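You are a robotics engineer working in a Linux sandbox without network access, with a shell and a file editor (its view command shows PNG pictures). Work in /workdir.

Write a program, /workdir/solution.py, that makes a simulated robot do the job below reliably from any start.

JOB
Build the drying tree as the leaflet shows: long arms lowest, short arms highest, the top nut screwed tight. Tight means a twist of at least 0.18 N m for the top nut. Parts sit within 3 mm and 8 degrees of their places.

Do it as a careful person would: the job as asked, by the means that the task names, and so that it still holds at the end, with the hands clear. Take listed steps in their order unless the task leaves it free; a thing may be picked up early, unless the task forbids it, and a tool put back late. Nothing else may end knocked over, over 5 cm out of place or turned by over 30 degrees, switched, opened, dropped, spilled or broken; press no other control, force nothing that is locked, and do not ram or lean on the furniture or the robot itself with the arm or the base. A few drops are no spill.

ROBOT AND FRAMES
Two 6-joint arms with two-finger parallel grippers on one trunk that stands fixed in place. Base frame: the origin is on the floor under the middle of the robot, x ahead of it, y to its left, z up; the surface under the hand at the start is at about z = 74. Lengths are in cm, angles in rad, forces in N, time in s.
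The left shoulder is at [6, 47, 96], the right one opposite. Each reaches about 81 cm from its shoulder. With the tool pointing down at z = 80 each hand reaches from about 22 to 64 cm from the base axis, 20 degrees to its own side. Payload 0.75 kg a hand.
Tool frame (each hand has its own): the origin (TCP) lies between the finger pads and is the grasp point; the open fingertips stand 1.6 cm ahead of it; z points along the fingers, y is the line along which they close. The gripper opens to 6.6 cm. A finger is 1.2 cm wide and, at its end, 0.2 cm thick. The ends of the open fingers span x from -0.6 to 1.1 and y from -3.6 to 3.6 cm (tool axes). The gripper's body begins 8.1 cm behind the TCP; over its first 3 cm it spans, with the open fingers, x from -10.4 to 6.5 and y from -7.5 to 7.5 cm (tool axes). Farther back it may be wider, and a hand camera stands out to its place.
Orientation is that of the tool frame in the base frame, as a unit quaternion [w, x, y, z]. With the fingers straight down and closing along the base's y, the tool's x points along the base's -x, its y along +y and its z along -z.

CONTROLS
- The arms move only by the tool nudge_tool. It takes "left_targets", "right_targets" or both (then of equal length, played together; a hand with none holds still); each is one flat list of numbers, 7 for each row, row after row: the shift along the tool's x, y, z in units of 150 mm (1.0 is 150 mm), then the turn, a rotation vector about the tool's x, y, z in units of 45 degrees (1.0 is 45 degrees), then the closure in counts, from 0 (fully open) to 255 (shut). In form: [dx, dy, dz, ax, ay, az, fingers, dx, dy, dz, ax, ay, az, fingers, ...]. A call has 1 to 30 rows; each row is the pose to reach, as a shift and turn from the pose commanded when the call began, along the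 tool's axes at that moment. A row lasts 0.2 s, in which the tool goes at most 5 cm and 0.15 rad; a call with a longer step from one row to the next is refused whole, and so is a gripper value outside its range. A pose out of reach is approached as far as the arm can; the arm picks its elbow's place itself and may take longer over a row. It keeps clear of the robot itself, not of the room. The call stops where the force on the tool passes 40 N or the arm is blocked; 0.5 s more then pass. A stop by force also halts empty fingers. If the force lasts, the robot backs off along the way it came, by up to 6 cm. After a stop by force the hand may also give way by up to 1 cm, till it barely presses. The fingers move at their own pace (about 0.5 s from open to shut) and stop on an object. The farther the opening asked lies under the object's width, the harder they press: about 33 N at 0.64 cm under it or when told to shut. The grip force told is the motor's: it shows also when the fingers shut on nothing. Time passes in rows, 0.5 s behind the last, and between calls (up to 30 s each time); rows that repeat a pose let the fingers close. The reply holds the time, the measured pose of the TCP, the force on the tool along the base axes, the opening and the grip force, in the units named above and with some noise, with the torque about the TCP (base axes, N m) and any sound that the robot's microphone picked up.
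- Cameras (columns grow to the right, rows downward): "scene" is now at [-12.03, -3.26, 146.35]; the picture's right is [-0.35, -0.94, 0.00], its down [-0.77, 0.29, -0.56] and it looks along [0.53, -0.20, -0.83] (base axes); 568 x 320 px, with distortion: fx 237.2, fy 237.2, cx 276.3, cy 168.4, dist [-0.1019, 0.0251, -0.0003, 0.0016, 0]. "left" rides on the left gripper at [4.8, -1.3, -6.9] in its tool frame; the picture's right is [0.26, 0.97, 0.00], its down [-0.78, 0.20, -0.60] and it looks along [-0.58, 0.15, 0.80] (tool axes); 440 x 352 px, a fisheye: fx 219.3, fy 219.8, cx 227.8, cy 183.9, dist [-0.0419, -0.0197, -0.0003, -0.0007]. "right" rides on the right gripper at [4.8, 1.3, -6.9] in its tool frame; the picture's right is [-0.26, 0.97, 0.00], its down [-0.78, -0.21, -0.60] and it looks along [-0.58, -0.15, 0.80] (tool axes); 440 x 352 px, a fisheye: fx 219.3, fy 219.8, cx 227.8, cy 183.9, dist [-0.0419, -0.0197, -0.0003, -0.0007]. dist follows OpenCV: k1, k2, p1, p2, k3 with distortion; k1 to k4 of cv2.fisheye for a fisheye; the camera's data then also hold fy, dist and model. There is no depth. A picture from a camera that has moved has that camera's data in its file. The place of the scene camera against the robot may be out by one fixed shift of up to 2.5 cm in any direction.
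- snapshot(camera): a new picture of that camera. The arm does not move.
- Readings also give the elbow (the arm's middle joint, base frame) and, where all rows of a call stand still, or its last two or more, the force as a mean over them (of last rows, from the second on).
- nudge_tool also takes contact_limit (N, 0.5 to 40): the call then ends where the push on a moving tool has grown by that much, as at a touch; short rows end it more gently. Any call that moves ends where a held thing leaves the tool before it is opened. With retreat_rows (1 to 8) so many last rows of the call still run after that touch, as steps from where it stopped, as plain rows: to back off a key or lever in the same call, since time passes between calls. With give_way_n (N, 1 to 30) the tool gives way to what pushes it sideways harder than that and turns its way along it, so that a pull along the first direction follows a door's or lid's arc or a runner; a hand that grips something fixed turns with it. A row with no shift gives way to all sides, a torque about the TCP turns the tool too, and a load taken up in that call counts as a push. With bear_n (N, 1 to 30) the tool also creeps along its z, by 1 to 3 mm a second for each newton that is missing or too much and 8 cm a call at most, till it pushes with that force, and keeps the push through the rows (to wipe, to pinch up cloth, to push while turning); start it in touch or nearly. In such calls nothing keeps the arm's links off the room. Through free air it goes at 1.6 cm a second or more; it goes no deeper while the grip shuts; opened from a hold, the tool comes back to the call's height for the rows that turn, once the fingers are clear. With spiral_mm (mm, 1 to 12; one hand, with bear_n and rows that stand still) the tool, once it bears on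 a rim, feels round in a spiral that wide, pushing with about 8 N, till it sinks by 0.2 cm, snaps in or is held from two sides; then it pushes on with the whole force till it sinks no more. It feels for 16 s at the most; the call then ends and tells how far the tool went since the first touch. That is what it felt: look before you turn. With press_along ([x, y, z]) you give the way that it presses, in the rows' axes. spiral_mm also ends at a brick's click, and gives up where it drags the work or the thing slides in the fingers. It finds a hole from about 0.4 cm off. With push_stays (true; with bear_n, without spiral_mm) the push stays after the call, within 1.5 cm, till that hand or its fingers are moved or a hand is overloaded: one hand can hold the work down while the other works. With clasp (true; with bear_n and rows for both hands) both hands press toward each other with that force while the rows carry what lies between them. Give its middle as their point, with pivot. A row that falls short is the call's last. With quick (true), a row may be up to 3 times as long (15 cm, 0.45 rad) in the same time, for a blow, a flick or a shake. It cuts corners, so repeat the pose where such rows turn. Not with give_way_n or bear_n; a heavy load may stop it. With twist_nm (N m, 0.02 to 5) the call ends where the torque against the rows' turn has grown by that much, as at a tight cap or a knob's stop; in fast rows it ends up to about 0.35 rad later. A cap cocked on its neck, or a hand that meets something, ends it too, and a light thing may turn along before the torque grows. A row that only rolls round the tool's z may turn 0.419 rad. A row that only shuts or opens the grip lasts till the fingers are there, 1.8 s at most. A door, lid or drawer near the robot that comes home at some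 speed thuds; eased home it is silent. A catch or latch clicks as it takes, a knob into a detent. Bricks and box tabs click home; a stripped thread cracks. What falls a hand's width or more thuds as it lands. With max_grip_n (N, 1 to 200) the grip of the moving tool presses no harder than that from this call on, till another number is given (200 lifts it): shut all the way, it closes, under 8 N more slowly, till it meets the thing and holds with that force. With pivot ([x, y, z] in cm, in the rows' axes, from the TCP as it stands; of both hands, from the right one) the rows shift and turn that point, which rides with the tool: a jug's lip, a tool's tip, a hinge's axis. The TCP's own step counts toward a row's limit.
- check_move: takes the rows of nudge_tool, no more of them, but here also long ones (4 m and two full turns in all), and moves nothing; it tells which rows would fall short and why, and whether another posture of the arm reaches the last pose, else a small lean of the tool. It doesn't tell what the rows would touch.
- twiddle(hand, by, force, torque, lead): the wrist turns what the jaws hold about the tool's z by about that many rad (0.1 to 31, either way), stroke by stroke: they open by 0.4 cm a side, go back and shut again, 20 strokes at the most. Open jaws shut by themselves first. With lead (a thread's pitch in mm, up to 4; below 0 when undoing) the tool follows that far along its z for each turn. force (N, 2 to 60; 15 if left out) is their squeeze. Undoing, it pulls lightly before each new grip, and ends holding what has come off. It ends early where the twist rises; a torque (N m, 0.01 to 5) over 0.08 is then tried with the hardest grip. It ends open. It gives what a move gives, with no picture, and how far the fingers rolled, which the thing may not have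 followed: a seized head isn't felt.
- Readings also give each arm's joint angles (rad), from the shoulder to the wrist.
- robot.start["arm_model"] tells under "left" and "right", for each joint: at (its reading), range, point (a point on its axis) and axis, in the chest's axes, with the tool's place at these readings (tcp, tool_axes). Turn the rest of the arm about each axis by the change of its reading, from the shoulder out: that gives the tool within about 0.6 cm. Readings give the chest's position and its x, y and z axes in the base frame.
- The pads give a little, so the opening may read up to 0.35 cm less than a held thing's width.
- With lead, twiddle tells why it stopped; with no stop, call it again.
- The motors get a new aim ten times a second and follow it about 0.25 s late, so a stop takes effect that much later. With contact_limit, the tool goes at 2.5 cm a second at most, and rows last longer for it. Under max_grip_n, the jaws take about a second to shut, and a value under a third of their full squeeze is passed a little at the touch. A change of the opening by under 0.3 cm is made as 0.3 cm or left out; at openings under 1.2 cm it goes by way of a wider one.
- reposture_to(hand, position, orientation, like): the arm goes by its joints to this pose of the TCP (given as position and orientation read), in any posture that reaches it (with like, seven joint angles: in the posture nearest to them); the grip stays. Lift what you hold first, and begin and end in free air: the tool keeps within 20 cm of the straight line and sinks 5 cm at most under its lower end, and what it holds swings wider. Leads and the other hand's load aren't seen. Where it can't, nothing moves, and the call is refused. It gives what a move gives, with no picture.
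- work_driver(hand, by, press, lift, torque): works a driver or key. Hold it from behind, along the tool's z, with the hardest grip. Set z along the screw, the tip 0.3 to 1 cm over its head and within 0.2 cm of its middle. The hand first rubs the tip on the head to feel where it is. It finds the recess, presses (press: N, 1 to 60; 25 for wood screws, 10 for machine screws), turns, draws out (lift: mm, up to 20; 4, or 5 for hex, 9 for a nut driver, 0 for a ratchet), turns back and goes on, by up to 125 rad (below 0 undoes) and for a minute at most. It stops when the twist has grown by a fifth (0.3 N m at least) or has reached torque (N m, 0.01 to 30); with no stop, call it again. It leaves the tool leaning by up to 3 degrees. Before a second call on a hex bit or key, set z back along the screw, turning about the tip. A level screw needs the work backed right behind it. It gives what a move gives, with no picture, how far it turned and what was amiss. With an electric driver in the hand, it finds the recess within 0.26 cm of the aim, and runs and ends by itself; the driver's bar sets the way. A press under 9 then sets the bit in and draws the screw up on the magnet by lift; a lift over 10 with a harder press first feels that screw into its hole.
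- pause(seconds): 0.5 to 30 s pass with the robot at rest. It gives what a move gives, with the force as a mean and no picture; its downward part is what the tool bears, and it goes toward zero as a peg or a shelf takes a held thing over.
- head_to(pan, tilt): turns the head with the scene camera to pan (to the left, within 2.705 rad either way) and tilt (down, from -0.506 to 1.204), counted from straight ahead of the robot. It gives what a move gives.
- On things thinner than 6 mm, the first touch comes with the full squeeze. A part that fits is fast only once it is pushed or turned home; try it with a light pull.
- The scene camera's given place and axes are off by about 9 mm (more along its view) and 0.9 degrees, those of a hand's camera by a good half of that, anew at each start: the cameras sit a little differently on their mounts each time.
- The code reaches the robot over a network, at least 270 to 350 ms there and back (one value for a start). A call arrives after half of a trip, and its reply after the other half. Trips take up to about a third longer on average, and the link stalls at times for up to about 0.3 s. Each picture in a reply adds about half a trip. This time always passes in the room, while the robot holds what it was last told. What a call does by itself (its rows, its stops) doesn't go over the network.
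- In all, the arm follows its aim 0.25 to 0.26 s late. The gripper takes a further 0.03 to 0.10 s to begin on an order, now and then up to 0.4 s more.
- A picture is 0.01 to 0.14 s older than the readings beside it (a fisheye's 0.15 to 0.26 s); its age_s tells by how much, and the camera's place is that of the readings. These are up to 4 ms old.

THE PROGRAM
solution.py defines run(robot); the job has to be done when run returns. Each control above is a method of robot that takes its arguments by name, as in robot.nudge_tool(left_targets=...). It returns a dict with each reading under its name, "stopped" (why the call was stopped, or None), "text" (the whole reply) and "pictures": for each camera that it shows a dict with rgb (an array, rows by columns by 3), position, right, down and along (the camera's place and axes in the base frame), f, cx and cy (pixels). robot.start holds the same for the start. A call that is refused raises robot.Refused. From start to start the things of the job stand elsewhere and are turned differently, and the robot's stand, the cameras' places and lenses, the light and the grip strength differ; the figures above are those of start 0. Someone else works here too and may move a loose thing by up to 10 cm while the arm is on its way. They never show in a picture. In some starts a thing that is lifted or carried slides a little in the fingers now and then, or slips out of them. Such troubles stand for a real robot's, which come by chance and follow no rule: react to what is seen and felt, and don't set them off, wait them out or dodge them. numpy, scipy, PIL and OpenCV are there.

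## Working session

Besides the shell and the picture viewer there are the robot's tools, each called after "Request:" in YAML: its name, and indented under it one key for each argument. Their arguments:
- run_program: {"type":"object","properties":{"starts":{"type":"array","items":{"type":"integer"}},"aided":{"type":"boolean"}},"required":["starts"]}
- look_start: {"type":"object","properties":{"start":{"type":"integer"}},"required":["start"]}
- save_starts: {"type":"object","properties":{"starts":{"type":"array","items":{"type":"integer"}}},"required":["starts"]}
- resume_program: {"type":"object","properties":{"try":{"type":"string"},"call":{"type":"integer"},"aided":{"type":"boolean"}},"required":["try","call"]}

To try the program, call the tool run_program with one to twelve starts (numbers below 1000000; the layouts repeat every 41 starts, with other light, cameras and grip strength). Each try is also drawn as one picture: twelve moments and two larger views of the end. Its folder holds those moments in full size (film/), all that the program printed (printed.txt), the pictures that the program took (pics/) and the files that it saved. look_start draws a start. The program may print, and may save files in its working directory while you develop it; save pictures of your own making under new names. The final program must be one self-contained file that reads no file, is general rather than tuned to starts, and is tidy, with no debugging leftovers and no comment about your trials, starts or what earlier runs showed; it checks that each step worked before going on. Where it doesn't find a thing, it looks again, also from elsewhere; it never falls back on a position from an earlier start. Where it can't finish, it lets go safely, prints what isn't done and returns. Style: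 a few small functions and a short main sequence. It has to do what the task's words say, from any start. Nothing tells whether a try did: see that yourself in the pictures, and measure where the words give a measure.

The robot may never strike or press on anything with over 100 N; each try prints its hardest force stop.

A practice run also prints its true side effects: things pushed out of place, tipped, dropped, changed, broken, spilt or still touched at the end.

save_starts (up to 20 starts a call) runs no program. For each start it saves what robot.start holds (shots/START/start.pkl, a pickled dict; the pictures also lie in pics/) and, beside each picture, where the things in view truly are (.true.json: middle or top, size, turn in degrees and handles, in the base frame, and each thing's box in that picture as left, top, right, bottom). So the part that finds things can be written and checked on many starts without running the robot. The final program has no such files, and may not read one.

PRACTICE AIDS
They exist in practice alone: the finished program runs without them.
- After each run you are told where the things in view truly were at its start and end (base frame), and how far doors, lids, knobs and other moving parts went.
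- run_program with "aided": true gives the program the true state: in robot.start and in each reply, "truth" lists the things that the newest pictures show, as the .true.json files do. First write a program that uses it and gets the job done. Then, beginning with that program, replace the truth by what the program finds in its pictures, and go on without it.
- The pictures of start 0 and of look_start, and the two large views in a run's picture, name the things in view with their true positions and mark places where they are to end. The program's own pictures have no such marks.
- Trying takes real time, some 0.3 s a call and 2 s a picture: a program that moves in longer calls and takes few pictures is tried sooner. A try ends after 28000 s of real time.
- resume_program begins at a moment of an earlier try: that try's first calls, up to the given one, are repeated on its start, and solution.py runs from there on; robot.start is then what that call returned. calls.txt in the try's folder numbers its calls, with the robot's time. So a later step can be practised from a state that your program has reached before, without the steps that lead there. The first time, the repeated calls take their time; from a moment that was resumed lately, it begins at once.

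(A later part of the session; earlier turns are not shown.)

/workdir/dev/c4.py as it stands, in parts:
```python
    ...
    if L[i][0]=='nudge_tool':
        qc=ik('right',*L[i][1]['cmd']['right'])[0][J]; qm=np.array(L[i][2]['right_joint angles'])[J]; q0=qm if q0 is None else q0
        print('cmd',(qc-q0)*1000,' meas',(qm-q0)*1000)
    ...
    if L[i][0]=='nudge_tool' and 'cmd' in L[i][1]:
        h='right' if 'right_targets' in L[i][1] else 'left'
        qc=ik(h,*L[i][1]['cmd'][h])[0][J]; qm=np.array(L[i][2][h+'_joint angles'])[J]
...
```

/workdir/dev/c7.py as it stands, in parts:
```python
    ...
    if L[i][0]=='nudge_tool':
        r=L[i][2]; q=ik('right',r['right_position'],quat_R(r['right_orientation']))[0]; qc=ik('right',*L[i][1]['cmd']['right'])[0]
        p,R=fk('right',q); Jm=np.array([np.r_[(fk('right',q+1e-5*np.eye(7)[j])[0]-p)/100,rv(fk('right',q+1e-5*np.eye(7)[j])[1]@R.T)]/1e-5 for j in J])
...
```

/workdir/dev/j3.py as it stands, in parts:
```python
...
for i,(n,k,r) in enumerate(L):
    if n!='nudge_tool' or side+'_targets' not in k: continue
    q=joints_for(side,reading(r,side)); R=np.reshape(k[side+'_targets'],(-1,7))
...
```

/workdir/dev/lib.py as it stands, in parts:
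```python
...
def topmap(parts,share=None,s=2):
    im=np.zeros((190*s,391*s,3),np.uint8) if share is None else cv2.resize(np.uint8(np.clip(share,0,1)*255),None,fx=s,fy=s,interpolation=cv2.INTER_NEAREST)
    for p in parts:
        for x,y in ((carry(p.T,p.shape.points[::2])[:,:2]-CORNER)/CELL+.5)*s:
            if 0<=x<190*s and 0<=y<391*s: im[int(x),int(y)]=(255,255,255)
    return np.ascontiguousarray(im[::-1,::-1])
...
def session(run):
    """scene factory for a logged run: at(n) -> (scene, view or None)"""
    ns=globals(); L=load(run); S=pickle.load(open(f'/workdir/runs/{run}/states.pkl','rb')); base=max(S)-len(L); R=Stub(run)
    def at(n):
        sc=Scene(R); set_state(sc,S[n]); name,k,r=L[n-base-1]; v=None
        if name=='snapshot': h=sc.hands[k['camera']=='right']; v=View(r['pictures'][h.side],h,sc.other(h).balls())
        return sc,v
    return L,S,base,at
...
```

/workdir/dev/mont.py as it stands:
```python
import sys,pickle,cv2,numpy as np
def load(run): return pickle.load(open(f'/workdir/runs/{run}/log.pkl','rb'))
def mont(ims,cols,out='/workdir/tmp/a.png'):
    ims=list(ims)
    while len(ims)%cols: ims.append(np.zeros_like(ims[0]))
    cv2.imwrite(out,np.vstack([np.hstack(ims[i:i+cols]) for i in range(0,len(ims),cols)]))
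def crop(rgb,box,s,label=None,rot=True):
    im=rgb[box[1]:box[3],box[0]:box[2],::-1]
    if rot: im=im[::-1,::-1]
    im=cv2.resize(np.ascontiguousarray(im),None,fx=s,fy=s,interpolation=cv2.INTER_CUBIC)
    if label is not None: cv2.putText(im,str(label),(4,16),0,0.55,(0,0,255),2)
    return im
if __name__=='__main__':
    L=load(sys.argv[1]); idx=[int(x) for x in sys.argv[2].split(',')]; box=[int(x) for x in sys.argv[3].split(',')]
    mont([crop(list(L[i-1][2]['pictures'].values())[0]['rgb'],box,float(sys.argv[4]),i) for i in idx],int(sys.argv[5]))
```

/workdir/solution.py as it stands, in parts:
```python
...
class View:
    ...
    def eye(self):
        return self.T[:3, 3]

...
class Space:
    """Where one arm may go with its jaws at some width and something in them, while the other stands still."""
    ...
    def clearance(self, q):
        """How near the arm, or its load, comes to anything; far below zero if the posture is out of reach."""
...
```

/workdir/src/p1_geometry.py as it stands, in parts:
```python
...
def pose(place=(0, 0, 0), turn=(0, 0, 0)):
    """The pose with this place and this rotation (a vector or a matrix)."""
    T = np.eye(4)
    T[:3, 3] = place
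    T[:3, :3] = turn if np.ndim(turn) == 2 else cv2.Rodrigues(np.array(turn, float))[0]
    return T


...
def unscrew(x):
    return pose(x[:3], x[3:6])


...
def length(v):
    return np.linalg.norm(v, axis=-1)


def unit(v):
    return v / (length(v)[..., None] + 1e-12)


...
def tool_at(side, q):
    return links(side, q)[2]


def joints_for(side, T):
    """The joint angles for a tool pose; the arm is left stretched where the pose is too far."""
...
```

```bash
cd /workdir && python3 - <<'EOF'
import sys; sys.path.insert(0,'dev')
from lib import *
L=[l for l in load('025_start40') if l[0]=='nudge_tool']
np.set_printoptions(formatter={'float': lambda x: f'{x:5.0f}'})
def Q(r):
    w,*v=unit(np.array(r['right_orientation'])); return joints_for('right',pose(r['right_position'],unit(np.array(v))*2*np.arctan2(length(v),w)))
J=lambda r: np.array(r['right_joint angles'])[[0,1,3,4,5,6]]
# reconstruct commanded pose
S=pickle.load(open('runs/022_start40/states.pkl','rb'))[289]['hands'][1]
C=tool_at('right',S['read']+S['lead']); prev=None
for i,(n,k,r) in enumerate(L[:75]):
    R=np.reshape(k['right_targets'],(-1,7)); C=C@unscrew(R[-1,:6]*np.repeat([15,np.pi/4],3)); a=joints_for('right',C)
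    if prev is not None: print(i,len(R),'daim',(a-prev[0])*1e3,'dq',(J(r)-prev[1])*1e3,'lead',(a-J(r))*1e3)
    prev=a,J(r)
EOF
```

```text
1 3 daim [   -3     4    -4    14    -5   -16] dq [    0     0     0    10     4     0] lead [    6    -4    -2     2    -0    -9]
2 3 daim [   -1     2    -3    -7    -8    -4] dq [    0     0     0    -3    -7    -9] lead [    5    -2    -5    -2    -1    -4]
3 3 daim [   -1     2    -3     7    -1    16] dq [    0     0     0     0    -3     6] lead [    4    -0    -7     4     0     6]
4 3 daim [   -0     0    -0     2     4    -3] dq [    0     0     0     0    -2     3] lead [    4     0    -8     6     6     0]
5 3 daim [   -0     0    -1     2     4    -9] dq [    0     0    -2     9     5    -2] lead [    4     1    -6    -0     6    -7]
6 3 daim [   -0     0    -1   -13     2    -1] dq [    0     0     0   -11     0    -1] lead [    4     1    -8    -2     8    -7]
7 5 daim [    0    20    -0    -0     0     0] dq [    0     7    -2    -2     5     0] lead [    4    14    -6    -0     3    -7]
8 6 daim [    0     6    -0    -0     0     0] dq [    2     5     0    -1    -2     0] lead [    2    15    -6     1     5    -7]
9 6 daim [    0     6    -0    -0     0     0] dq [    0    10    -3     3     4    -6] lead [    2    12    -3    -2     1    -1]
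10 3 daim [   -0   -29     0     0     3    -0] dq [    0    -5     0    -3     5     0] lead [    2   -13    -3     1    -1    -1]
11 3 daim [   -0   -13     0     0     3    -0] dq [    0   -19     0     0    -7     0] lead [    2    -6    -3     1     9    -1]
12 3 daim [    0     4    -3    13     1    11] dq [    0     0     0     7     7     7] lead [    2    -2    -5     6     3     3]
13 3 daim [    0     1    -0     4    -6   -12] dq [    0     0    -2     8    -2     0] lead [    2    -1    -4     2    -1    -9]
14 3 daim [   -0     1    -2   -11    -1     3] dq [    0     0     0    -3    -7     0] lead [    2     0    -6    -6     5    -6]
15 3 daim [   -0     0    -1    -1     6     2] dq [    0     0    -9    -7    14    -1] lead [    2     1     2     0    -3    -3]
16 3 daim [    0     0     4    13    -5     7] dq [    0     0     0    10     0     0] lead [    2     1     6     3    -8     4]
17 3 daim [   -0     0     2   -10     4    -3] dq [    0     0     0     0    -5     0] lead [    2     1     8    -6     1     1]
18 5 daim [   -0    34    -0    -0    -0     0] dq [    0    14     5    -5    -3     0] lead [    2    21     3    -1     4     1]
19 6 daim [   -0     6    -0    -0    -0     0] dq [    0     5   -10     0     5     7] lead [    2    22    13    -1    -1    -6]
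20 6 daim [   -0     6    -0    -0    -0     0] dq [    0     2    -2     0     3     0] lead [    2    26    15    -2    -4    -6]
21 3 daim [    0   -38     0     0     0    -0] dq [    0    -4     5     0    -7     0] lead [    2    -8    10    -1     3    -6]
22 3 daim [    0    -6     0     0    -5    -0] dq [    0     0     0     2    -3     0] lead [    2   -14    10    -3     1    -6]
23 3 daim [    0    -6     0     0    -0    -0] dq [    0    -1     0     0     3    -4] lead [    2   -19    10    -3    -2    -2]
24 3 daim [    0    -5     0     0     0    -0] dq [    0   -13     4    -2    -8     0] lead [    2   -11     6    -1     6    -2]
25 3 daim [   -0     9     2    -7    11    -9] dq [    0     0     2    -2    15    -5] lead [    1    -2     6    -7     2    -6]
26 3 daim [    0     2     2    -3     3     3] dq [    0     0     0    -8     0     0] lead [    2    -0     8    -2     5    -3]
27 3 daim [    0     1     1    11     2    10] dq [    0     0     1     7     2     3] lead [    2     1     8     1     4     4]
28 3 daim [   -1     1     0    -8    -1   -14] dq [    0     0     2     0     9     0] lead [    2     2     6    -7    -5   -10]
29 3 daim [    0     0     1    -2   -14    -2] dq [    0     0    -2    -7   -14   -10] lead [    2     2     9    -2    -5    -2]
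30 3 daim [   -0    -0     1     7     8    22] dq [    0     0     0     5     0    14] lead [    2     2    10     0     2     6]
31 5 daim [   -0    24     0    -0    -0    -0] dq [    0     7     4     2     5     5] lead [    2    19     7    -2    -3     1]
32 6 daim [   -0     6     0    -0    -0    -0] dq [    0     4    -4     0     0     7] lead [    2    21    11    -2    -3    -6]
33 6 daim [   -0     6     0    -0    -0    -0] dq [    0     5    -8     0     4     4] lead [    2    22    19    -2    -7   -10]
34 3 daim [    0   -34    -2     0     8     4] dq [    0     0     0     0     5    -2] lead [    2   -12    17    -2    -4    -3]
35 3 daim [    0    -5    -0     0     2     0] dq [    0    -2     0     0     5     0] lead [    2   -16    17    -2    -7    -3]
36 3 daim [    0    -6    -0     0     7     0] dq [    0    -7     3     0     2     0] lead [    2   -14    14    -2    -2    -3]
37 3 daim [    1    12    -2   -14   -14   -18] dq [    0     0     2   -13   -16   -11] lead [    3    -3    10    -3     0   -11]
38 3 daim [    0     3    -2     9    -2    -6] dq [    0     0     3     7    -5    -8] lead [    3     1     5    -0     3    -9]
39 3 daim [    0     1     2    -7     6    14] dq [    0     0     2    -1     3     0] lead [    3     2     5    -6     6     5]
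40 3 daim [   -0     0     2    -2    -6     2] dq [    0     0     0    -9     2     7] lead [    3     2     6     0    -1     0]
41 3 daim [   -0     0     1    13    -6   -12] dq [    0     0     0    12    -3     0] lead [    3     2     7     1    -4   -12]
42 3 daim [    0     0     1   -12    -2    -6] dq [    0     0     0    -9    -2    -6] lead [    3     2     8    -1    -4   -12]
43 5 daim [    0    15     0    -0    -0     0] dq [    0     0     4     0    -5    -3] lead [    3    18     4    -2     1    -9]
44 6 daim [    0     6     0    -0    -0     0] dq [    0     4    -7     0     5     0] lead [    3    20    11    -2    -4    -9]
45 6 daim [    0     6     0    -0    -0     0] dq [    0     0     0     0    -7     0] lead [    3    26    11    -2     3    -9]
46 3 daim [   -0   -39    -0     2    -5    -0] dq [    0     0     0     0     3     0] lead [    3   -12    11     1    -5    -9]
47 3 daim [   -0    -6    -0     0     1    -0] dq [    0    -2     0     0     0     0] lead [    3   -16    11     1    -5    -9]
48 3 daim [   -0    -4    -0     0     0    -0] dq [    0    -5     0     2    -1    -4] lead [    3   -15    11    -1    -3    -5]
49 3 daim [    1    13    -1     7    16    13] dq [    0    -2     0     2    10     7] lead [    3    -0    10     3     3     1]
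50 3 daim [   -0     1    -1    -5     3     2] dq [    0     0     3    -2     4     0] lead [    3     1     6     1     2     3]
51 3 daim [    0    -0     2     5    -7     2] dq [    0     0     0     7    -6     0] lead [    3     1     9    -1     1     5]
52 3 daim [    0    -0     1    -6     4     2] dq [    0     0     0    -2     9     7] lead [    4     1    10    -5    -5     1]
53 3 daim [   -0     0     0    -4    -6   -18] dq [    0     0     0    -8   -12    -7] lead [    4     2    11    -1     1   -10]
54 3 daim [   -0    -0     0    11     9    12] dq [    0     0     0    10     9     0] lead [    4     1    11    -1     1     2]
55 5 daim [   -0    22     0    -0    -0     0] dq [    0     7     2     0     1     0] lead [    4    16     9    -1     0     2]
56 6 daim [   -0     6     0    -0    -0     0] dq [    0     4    -7     2     2     9] lead [    4    18    16    -3    -2    -7]
57 6 daim [   -0     6     0    -0    -0     0] dq [    0     0     0     0    -2    -2] lead [    4    25    16    -3     0    -5]
58 3 daim [    0   -38    -0     0    -0    -0] dq [    0    -2     2    -2    -1     0] lead [    4   -11    14    -1     1    -5]
59 3 daim [    0    -6    -0    -1    -1    -0] dq [    0    -2     1     0     3     0] lead [    4   -15    13    -2    -3    -5]
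60 3 daim [    0    -4    -0     0     0    -0] dq [    1    -5     2    -3    -5     0] lead [    3   -14    11     1     2    -5]
61 3 daim [    1    12    -0   -13   -15    -8] dq [    0     0     2    -7    -9     0] lead [    3    -2     8    -4    -3   -13]
62 3 daim [    0     2     0     7    -1    -4] dq [    0     0     5     0   -14    -7] lead [    3    -0     4     2    10   -10]
63 3 daim [    1     1     4     2    10    13] dq [    0     0     2     5    18    -1] lead [    4     0     5    -0     2     5]
64 3 daim [   -0     0     2    -4   -15     4] dq [    0     0     0     0    -7     5] lead [    4     0     8    -4    -7     4]
65 3 daim [    0     0     1    -2    -4   -11] dq [    0     0     0     0   -12     0] lead [    4     1     9    -6     1    -7]
66 3 daim [   -0     0     0    -2    10    11] dq [    0     0     0     0     1     0] lead [    4     1     9    -8    11     4]
67 5 daim [   -0    14     1    -0    -0    -0] dq [    2     0     0    -7     7     9] lead [    2    14    10    -1     3    -5]
68 6 daim [   -0     6     0    -0    -0    -0] dq [    0     2    -4     0     5     3] lead [    2    19    14    -1    -2    -8]
69 6 daim [   -0     6     0    -0    -0    -0] dq [    0     0     0     0    -1     2] lead [    2    25    15    -1    -1   -10]
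70 3 daim [    0   -36    -2    -2    10     3] dq [    0    -4     6    -2     3     0] lead [    2    -7     7    -1     6    -7]
71 3 daim [    0    -6    -0    -4     3     1] dq [    0     0     0     0    11    -4] lead [    2   -13     7    -4    -3    -2]
72 3 daim [    0    -5    -0     0     9     0] dq [    0    -5     0     0     0     0] lead [    2   -13     6    -4     7    -2]
73 3 daim [    1    10     3    14   -22   -14] dq [    0     0     1     9   -13    -8] lead [    2    -3     8     0    -2    -8]
74 3 daim [    1     3     1     3   -10    -2] dq [    2     0     0     0    -8     0] lead [    1    -1     9     3    -4   -10]
```

```bash
cd /workdir && python3 - <<'EOF'
import sys; sys.path.insert(0,'dev')
from lib import *
np.set_printoptions(formatter={'float': lambda x: f'{x:5.0f}'})
for run in ('013_start40','015_start40','018_start40','020_start40','021_start40','022_start40'):
    L=[l for l in load(run) if l[0] in('nudge_tool','pause')]
    for (n0,k0,r0),(n,k,r) in zip(L,L[1:]):
        for s in ('left','right'):
            J=lambda r: np.array(r[s+'_joint angles'])[[0,1,3,4,5,6]]
            if s+'_targets' in k:
                R=np.reshape(k[s+'_targets'],(-1,7)); m=abs(R[:,:6]).max()
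                if m<2e-3: print(run,s,'still rows',len(R),f'{m:.1e}',(J(r)-J(r0))*1e3)
    d=np.array([np.array(r[s+'_joint angles'])-r0[s+'_joint angles'] for (n0,k0,r0),(n,k,r) in zip(L,L[1:]) for s in ('left','right') if s+'_targets' not in k])
    print('idle arm',len(d),(abs(d)>.0025).mean(0)*100)
EOF
```

```text
013_start40 left still rows 5 0.0e+00 [    1     0     0    -2     0    -2]
013_start40 left still rows 5 0.0e+00 [    0     0    -2     0     5     4]
013_start40 left still rows 5 0.0e+00 [    0     0     0     4     0     0]
013_start40 left still rows 5 0.0e+00 [    0     0    -8    -2    11     0]
idle arm 47 [    0     0     0     0     0     0     0]
idle arm 19 [    0     0     0     0     0     0     0]
018_start40 right still rows 5 0.0e+00 [    0     0     0     0     0     0]
018_start40 right still rows 5 0.0e+00 [    0     0     0     0     0     0]
018_start40 right still rows 5 0.0e+00 [    0     1     0     0     0     0]
018_start40 right still rows 5 0.0e+00 [    0     0     0     0     0     0]
018_start40 right still rows 5 0.0e+00 [    0     0     0     0     0     0]
idle arm 47 [    0     0     0     2     0     2     0]
020_start40 right still rows 5 0.0e+00 [    0     0     0     0     0     0]
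idle arm 4 [    0     0     0     0     0     0     0]
021_start40 right still rows 5 0.0e+00 [    0     0     2    -8    -6     5]
021_start40 right still rows 5 0.0e+00 [   -1     1     0     0    -2    -2]
021_start40 right still rows 5 0.0e+00 [    0     0     0     1     0     0]
021_start40 right still rows 5 0.0e+00 [    0     0     0    -2     0     0]
021_start40 right still rows 5 0.0e+00 [    0     0     0     0     0     0]
021_start40 right still rows 5 0.0e+00 [    0     0     2     0    -4    -2]
021_start40 right still rows 5 0.0e+00 [    0     0     0     0    -7     0]
021_start40 right still rows 5 0.0e+00 [    0     0     0     0     0     0]
021_start40 right still rows 5 0.0e+00 [    0    -2     0     0    -2     0]
021_start40 right still rows 5 0.0e+00 [    0     0     0     0     0     0]
021_start40 right still rows 5 0.0e+00 [    0     0     2     0    -2     0]
021_start40 right still rows 5 0.0e+00 [    0     0     0    -4     0     0]
idle arm 96 [    2     0     0     0     1     0     0]
022_start40 right still rows 5 0.0e+00 [    0     0     7    -8    -5    14]
022_start40 right still rows 5 0.0e+00 [    0     3    -2    -1     7    -4]
idle arm 28 [    0     0     0     0     4     0     0]
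```

```bash
cd /workdir
grep -n "def test" -A22 runs/013_start40/solution.py | cut -c1-250; grep -n "def drag" -A18 runs/013_start40/solution.py | cut -c1-250; cut -c1-220 runs/013_start40/printed.txt | head -40
```

```text
1044:def test(scene):
1045-    L, R = scene.hands; foot, dish = scene.parts[:2]
1046-    foot.T = pose((30.1, -5.8, TABLE), (0, 0, np.radians(156)))
1047-    place = pose((0, 0, .9))
1048-    _, hold, goal, _ = options(scene, L, dish, [seat(0, 0, 1.3, k * np.pi / 6) for k in range(12)], 3.6, [foot.T @ place @ spin(2, k * np.pi / 6) for k in range(12)], lift=6)[0]
1049-    place = inverse(foot.T) @ goal
1050-    pick(scene, L, dish, hold, 3.6)
1051-    L.glide(raised(L.tool, 5), speed=1); info(L, 'lifted')
1052-    views = line_up(scene, L, foot, place, 2.1, radius=6, over=3.2); show(scene, views, [foot, dish], 'dish', half=110, s=2)
1053-    goal = foot.T @ place
1054-    L.glide(raised(goal, 2.8), L.hold); print(L.settle(raised(goal, 2.8), L.hold), miss_of(L, raised(goal, 2.8), L.hold)); mark(scene, 'over')
1055-    descend(scene, L, goal, (2.2, 1.6, 1.0, .4, -.2, -.6))
1056-    views = [scene.look(L), scene.look(R)]; show(scene, views, [foot, dish], 'dish2', half=110, s=2)
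1057-    let_go(scene, L, 3.6, 6); dish.T = goal; scene.tree.append(dish); mark(scene, 'dish placed')
1058-def run(robot): guarded(restored(robot, '012_start40', 104), test)
134 options; best (6, 0.2, np.float64(0.6), np.float64(0.6), np.float64(0.15))
refit [ 0.08  0.11  0.16 -0.   -0.01 -0.  ] support [304. 374.]
  glide miss [ 0.18 -1.13 -1.43 -0.15  0.12 -0.06]
  settle False 8 [-1.39 -0.38 -3.88  0.09  0.36 -0.26]
  glide miss [ 1.36  0.88 -1.   -0.11  0.13  0.5 ]
  settle True 3 [-0.75  0.07 -0.24 -0.15  0.46 -0.3 ]
[123] shut: tcp [59.7  20.11 76.42] F [ 1.84 -1.4   2.47] M [-0.12, 0.05, -0.09] w 3.47 gf 33.6 lead [-1.29  2.21 -2.52 -1.21 -5.03 -3.41]  []
[123] picked
[124] lifted: tcp [59.19 20.34 79.9 ] F [-0.7 -0.2 -4.1] M [0.0, -0.07, 0.1] w 3.47 gf 33.0 lead [-1.95 -8.   -6.78  3.   -2.   -6.  ]  []
base moved [-0.17  0.27  0.02  0.03  0.01 -0.03] part moved [ 0.01 -0.   -0.01 -0.01  0.   -0.  ] [array([0., 0.]), array([208., 347.]), array([223., 343.]), array([204., 275.]), array([282., 379.]), array([323., 409.])]
[138] lined up
False [ 0.08 -1.83  6.77 -0.39 -0.27  0.12]
[147] over
[148]  z 2.2 miss [ 1.6  -0.84  0.87 -0.4  -0.28  0.04]: tcp [29.76 -4.98 79.32] F [ 2.7 -3.2 -3.7] M [0.06, 0.03, -0.05] w 3.47 gf 33.4 lead [ 4.12 -8.    8.   -3.   -2.    5.24]  []
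[149]  z 1.6 miss [-0.56  2.56 -3.41  0.85  0.49  0.12]: tcp [29.95 -5.27 79.14] F [ 0.2 -0.3  0.2] M [-0.01, 0.05, 0.03] w 3.47 gf 33.1 lead [-5.5   8.    0.32 -2.49  2.   -4.5 ]  []
[150]  z 1.0 miss [-0.73  3.03 -9.24  1.03  0.32 -0.11]: tcp [29.97 -5.31 79.12] F [-2.3  4.   3.7] M [0.11, -0.04, 0.01] w 3.47 gf 32.9 lead [-5.5   8.   -8.   -0.25  2.   -2.7 ]  []
[151]  z 0.4 miss [ -2.73   6.26 -15.02   1.42   0.59  -0.13]: tcp [30.16 -5.62 79.1 ] F [-5.  10.4 18.2] M [-0.13, 0.24, 0.0] w 3.44 gf 32.7 lead [-2.79  8.    2.75 -3.   -2.   -6.  ]  []
[152]  z -0.2 miss [ -3.13   6.26 -20.92   1.42   0.6    0.03]: tcp [30.2  -5.62 79.09] F [-8.  17.  31.3] M [-0.07, 0.11, 0.11] w 3.44 gf 32.7 lead [-0.68  8.    8.   -3.   -2.   -5.4 ]  []
[153]  z -0.6 miss [ -2.42   6.36 -24.71   1.41   0.61   0.12]: tcp [30.13 -5.63 79.07] F [-2.2  3.3  1.2] M [-0.06, -0.03, -0.03] w 3.44 gf 33.0 lead [0. 0. 0. 0. 0. 0.] stopped in row 4 (left hand): the force on the to
[158] dish placed
[158] end; real 59 s, cpu 3 s
```

```bash
cd /workdir && grep -n "def test" -A26 runs/012_start40/solution.py | cut -c1-250; cut -c1-220 runs/012_start40/printed.txt | head -30; python3 - <<'EOF'
import sys; sys.path.insert(0,'dev')
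from lib import *
L,S,base,at=session('018_start40'); sc,_=at(268)
print([(i,p.kind,p.T[:3,3].round(1).tolist()) for i,p in enumerate(sc.parts)]); print([(t,d.shape,d.min(),d.max()) for t,d in sc.things])
sp=Space(sc,sc.hands[1]); t=time.time()
for _ in range(200): sp.clearance(sc.hands[1].q)
print((time.time()-t)/200); t=time.time()
for _ in range(200): joints_for('right',np.eye(4))
print((time.time()-t)/200)
EOF
```

```text
1014:def test(scene):
1015-    L, R = scene.hands; foot = scene.parts[0]
1016-    start = pose((*foot.T[:2, 3], TABLE), (0, 0, np.arctan2(foot.T[1, 0], foot.T[0, 0]))); goal = pose((30, -7, TABLE), (0, 0, np.pi / 2))
1017-    way = gap(start, goal); F = 3 * unit(way[:3]) + 5 * UP; print(way)
1018-    for k in range(1, 14):
1019-        T = nudged(start, start[:3, 3], way * min(k / 8, 1)); q = joints_for('right', T @ inverse(R.hold))
1020-        push = effort(R, F * (1 if k < 11 else .5), pose(PAD))
1021-        a = R.q + R.lead; b = q + push + FRICTION * np.sign(q - R.q)
1022-        R.play(list(np.linspace(a, b, 4)[1:]) + [b], pressing=True); info(R, f'drag {k}'); print('    ', miss_of(R, T, R.hold))
1023-        m = gap(foot.T, T); F = F + np.r_[1.0 * m[:2], 0]
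1024-    R.play([R.q] * 3); R.jaws(3); R.held = None; R.glide(raised(R.tool, 5), speed=1); R.jaws(OPEN)
1025-    v = scene.look(R); was = foot.T.copy(); foot.T = goal; locate(scene, [foot], [v], [resting_leeway(foot)]); print('slip', gap(was, foot.T), support(foot, [v]))
1026-    scene.tree = [foot]; park(scene, R); mark(scene, 'foot placed')
1027-def run(robot): guarded(restored(robot, '011_start40', 85), test)
[-11.76   2.27   0.     0.     0.     1.63]
[86] drag 1: tcp [40.83 -9.06 78.85] F [12.6  5.2 -2.3] M [-0.29, -0.25, -0.08] w 1.18 gf 33.4 lead [ 44.45 -12.78  -2.98  28.97  11.61 -14.47]  []
     [ 0.25  1.47 -0.07 -0.51 -0.59  1.4 ]
[87] drag 2: tcp [39.27 -8.61 78.84] F [ 9.5  3.3 -0.8] M [-0.3, -0.1, -0.37] w 1.2 gf 32.9 lead [ 46.23 -10.19  -8.41  22.14  17.44 -23.03]  []
     [ 0.9   0.43  0.   -0.94 -0.71  2.2 ]
[88] drag 3: tcp [37.72 -8.25 78.86] F [ 9.   3.5 -3.1] M [-0.14, -0.22, -0.34] w 1.23 gf 33.1 lead [ 43.77 -11.58  -4.88  26.82  10.23 -22.8 ]  []
     [ 1.16  0.89 -0.2  -0.58 -0.68  1.95]
[89] drag 4: tcp [36.33 -7.9  78.84] F [10.   3.4 -3.5] M [-0.22, -0.21, -0.32] w 1.26 gf 32.7 lead [ 46.34 -12.82  -3.67  24.44  11.41 -19.99]  []
     [-0.29  0.97  0.06 -0.71 -0.66  2.05]
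[90] drag 5: tcp [34.82 -7.57 78.84] F [10.8  2.3 -2. ] M [-0.14, -0.21, -0.29] w 1.29 gf 33.2 lead [ 47.14 -14.36  -0.71  28.96   7.5  -26.92]  []
     [-0.83  1.25  0.07 -0.52 -0.61  2.36]
[91] drag 6: tcp [33.3  -7.15 78.86] F [ 9.   1.6 -3.4] M [-0.17, -0.18, -0.25] w 1.34 gf 32.5 lead [ 48.32 -17.89   6.87  31.21   0.24 -20.2 ]  []
     [-1.22  0.55 -0.12 -0.38 -0.68  1.97]
[92] drag 7: tcp [31.74 -6.84 78.88] F [10.   2.3 -2.1] M [-0.17, -0.18, -0.34] w 1.34 gf 33.0 lead [ 51.51 -14.61   1.53  28.55   7.49 -20.43]  []
     [-1.33  0.18 -0.34 -0.73 -0.71  2.28]
[93] drag 8: tcp [30.25 -6.55 78.93] F [10.5  0.4 -1. ] M [-0.03, 0.04, -0.24] w 1.18 gf 32.6 lead [ 53.9  -12.75   0.11  31.55  10.54 -23.12]  []
     [-2.34  0.1  -0.8  -0.85 -0.56  2.48]
[94] drag 9: tcp [29.9  -6.4  78.98] F [ 4.7 -6.5  0.3] M [-0.01, 0.06, -0.15] w 1.12 gf 33.2 lead [ 48.99   4.9  -16.79  31.38  12.63 -19.87]  []
     [ 1.24 -1.42 -1.3  -0.85 -0.72  1.99]
[95] drag 10: tcp [29.9  -6.4  78.98] F [ 5.4 -4.2  1.3] M [-0.06, 0.04, -0.21] w 1.12 gf 32.3 lead [ 47.06   4.93 -16.73  28.77  12.87 -19.92]  []
     [ 1.24 -1.42 -1.3  -0.85 -0.72  1.99]
[96] drag 11: tcp [29.9  -6.42 78.98] F [-0.3 -4.8 -0.7] M [0.03, 0.37, -0.28] w 1.12 gf 32.6 lead [ 25.3    8.28 -13.2    9.91   8.01 -19.68]  []
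     [ 0.87 -0.96 -1.26 -0.52 -0.39  1.43]
[97] drag 12: tcp [29.9  -6.42 78.98] F [-0.3 -5.4 -0.4] M [0.08, 0.24, -0.3] w 1.12 gf 32.8 lead [ 24.62   8.29 -13.17   8.68   8.06 -19.7 ]  []
     [ 0.87 -0.96 -1.26 -0.52 -0.39  1.43]
[98] drag 13: tcp [29.9  -6.42 78.98] F [-1.2 -6.  -0.7] M [0.1, 0.21, -0.32] w 1.12 gf 32.8 lead [ 23.95   8.3  -13.14   7.66   8.16 -19.72]  []
     [ 0.87 -0.96 -1.26 -0.52 -0.39  1.43]
slip [-0.01  0.95  0.03  0.02 -0.    0.22] (np.float64(125.37330216972076), 293)
[104] foot placed
[104] end; real 27 s, cpu 1 s
[(0, 'foot', [30.0, -5.6, 74.0]), (1, 'dish', [30.0, -5.6, 75.2]), (2, 'hub', [30.0, -5.6, 84.5]), (3, 'hub', [58.7, -39.6, 74.0]), (4, 'hub', [63.3, -4.6, 74.0]), (5, 'nut', [51.0, -49.8, 74.0]), (6, 'post', [61.2, -14.5, 74.0]), (7, 'post', [30.0, -5.6, 77.0]), (8, 'top post', [51.1, -27.1, 74.0]), (9, 'medium arm', [27.6, -36.0, 76.3]), (10, 'long arm', [33.4, 20.7, 75.5]), (11, 'long arm', [28.6, -28.8, 76.4]), (12, 'long arm', [44.7, 26.4, 74.6]), (13, 'long arm', [29.2, -25.2, 76.3]), (14, 'short arm', [28.2, 34.9, 76.4]), (15, 'medium arm', [28.2, 27.7, 76.4]), (16, 'medium arm', [64.5, 41.2, 74.7]), (17, 'medium arm', [28.1, -32.4, 76.4]), (18, 'short arm', [26.6, -43.1, 76.3]), (19, 'short arm', [28.5, -55.4, 74.5]), (20, 'short arm', [46.2, 41.2, 74.6])]
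[(76.6, (190, 391), np.float64(0.0), np.float64(66.97223305221353)), (104.0, (190, 391), np.float64(0.0), np.float64(60.0))]
0.0004252445697784424
3.507256507873535e-05
```

```bash
cd /workdir && grep -n "things" runs/011_start40/solution.py | cut -c1-260; grep -n "def test" -A14 runs/011_start40/solution.py | cut -c1-260 | head -30
```

```text
766:# ------------------------------------------------------------------ keeping clear of things
773:    """The hands and all that is known of the table: the parts, and other things as (top, distance map)."""
779:        self.things = [(TABLE + 13, np.zeros(SPOTS.shape[:2])), (TABLE + 30, (66 - SPOTS[..., 0]).clip(0))]
802:        gaps += [np.hypot(distance[tuple(cell.T)], (points[:, 2] - top).clip(0)) for top, distance in self.scene.things]
954:                tree=[ix(p) for p in scene.tree], things=scene.things if len(scene.robot.states) == 0 or scene.things is not getattr(scene, '_saved', None) else scene._saved)
956:    scene.robot.states[scene.robot.n] = state_of(scene); scene._saved = scene.things
959:    scene.parts = [Part(k, T) for k, T in st['parts']]; scene.tree = [scene.parts[i] for i in st['tree']]; scene.things = st['things']
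1011:def test(scene):
1012-    L, R = scene.hands; foot = scene.parts[0]
1013-    goals = [pose((30, -6.5, TABLE), (0, 0, np.radians(a))) for a in (0, 90, 180, 270)]
1014-    _, hold, goal, _ = options(scene, R, foot, [seat(0, 0, 3.95, k * np.pi / 2) for k in range(4)], 1.2, goals)[0]
1015-    pick(scene, R, foot, hold, 1.2)
1016-    start = foot.T.copy()
1017-    for z in (0.5, 1, 1.5, 2):
1018-        R.glide(raised(start, z), R.hold, pressing=True); info(R, f'lift {z}')
1019-    R.play([R.q + R.lead] * 5, pressing=True); info(R, 'rest'); print(R.reply['text'])
1020-    v = scene.look(R); was = foot.T.copy(); fit([foot], [v], [leeway(1, .2)], [], scene.parts); print('slip', gap(was, foot.T), support(foot, [v]))
1021-def run(robot): guarded(restored(robot, '010_start40', 60), test)
```

```bash
cd /workdir && grep -n "things" runs/010_start40/solution.py | cut -c1-300; grep -n "def test" -A22 runs/010_start40/solution.py | cut -c1-260 | head -34
```

```text
740:# ------------------------------------------------------------------ keeping clear of things
747:    """The hands and all that is known of the table: the parts, and other things as (top, distance map)."""
753:        self.things = [(TABLE + 13, np.zeros(SPOTS.shape[:2])), (TABLE + 30, (66 - SPOTS[..., 0]).clip(0))]
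776:        gaps += [np.hypot(distance[tuple(cell.T)], (points[:, 2] - top).clip(0)) for top, distance in self.scene.things]
```

```bash
cd /workdir && tail -16 runs/010_start40/solution.py | cut -c1-260; grep -n "def restored" -A6 runs/011_start40/solution.py | cut -c1-250; python3 - <<'EOF'
import sys; sys.path.insert(0,'dev')
from lib import *
L,S,base,at=session('018_start40'); sc,_=at(268)
cv2.imwrite('tmp/a.png',topmap(sc.parts,np.dstack([sc.things[0][1]<.01,sc.things[1][1]<.01,sc.things[0][1]*0])*.6))
EOF
```

```text
class LogRobot:
    def __init__(s, r): s.r = r; s.start = r.start; s.Refused = r.Refused; s.log = []
    def __getattr__(s, name):
        def f(**k):
            r = getattr(s.r, name)(**k); s.log.append((name, k, r)); return r
        return f
    def save(s):
        import pickle; pickle.dump(s.log, open('log.pkl', 'wb')); pickle.dump(s.start, open('start.pkl', 'wb'))

def run(robot):
    import time; t=time.time()
    robot=LogRobot(robot); scene=Scene(robot)
    try: survey(scene)
    finally: robot.save(); print('calls',len(robot.log),'clock',robot.log[-1][2].get('clock'),'real',time.time()-t,'cpu',time.process_time())
963:def restored(robot, run, n):
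964-    folder = f'/workdir/runs/{run}/'
965-    scene = Scene(LogRobot(robot, pickle.load(open(folder + 'start.pkl', 'rb')), n)); set_state(scene, pickle.load(open(folder + 'states.pkl', 'rb'))[n]); return scene
966-_look = Scene.look
967-def _logged_look(s, h):
968-    v = _look(s, h); mark(s); v.n = s.robot.n; return v
969-Scene.look = _logged_look
```

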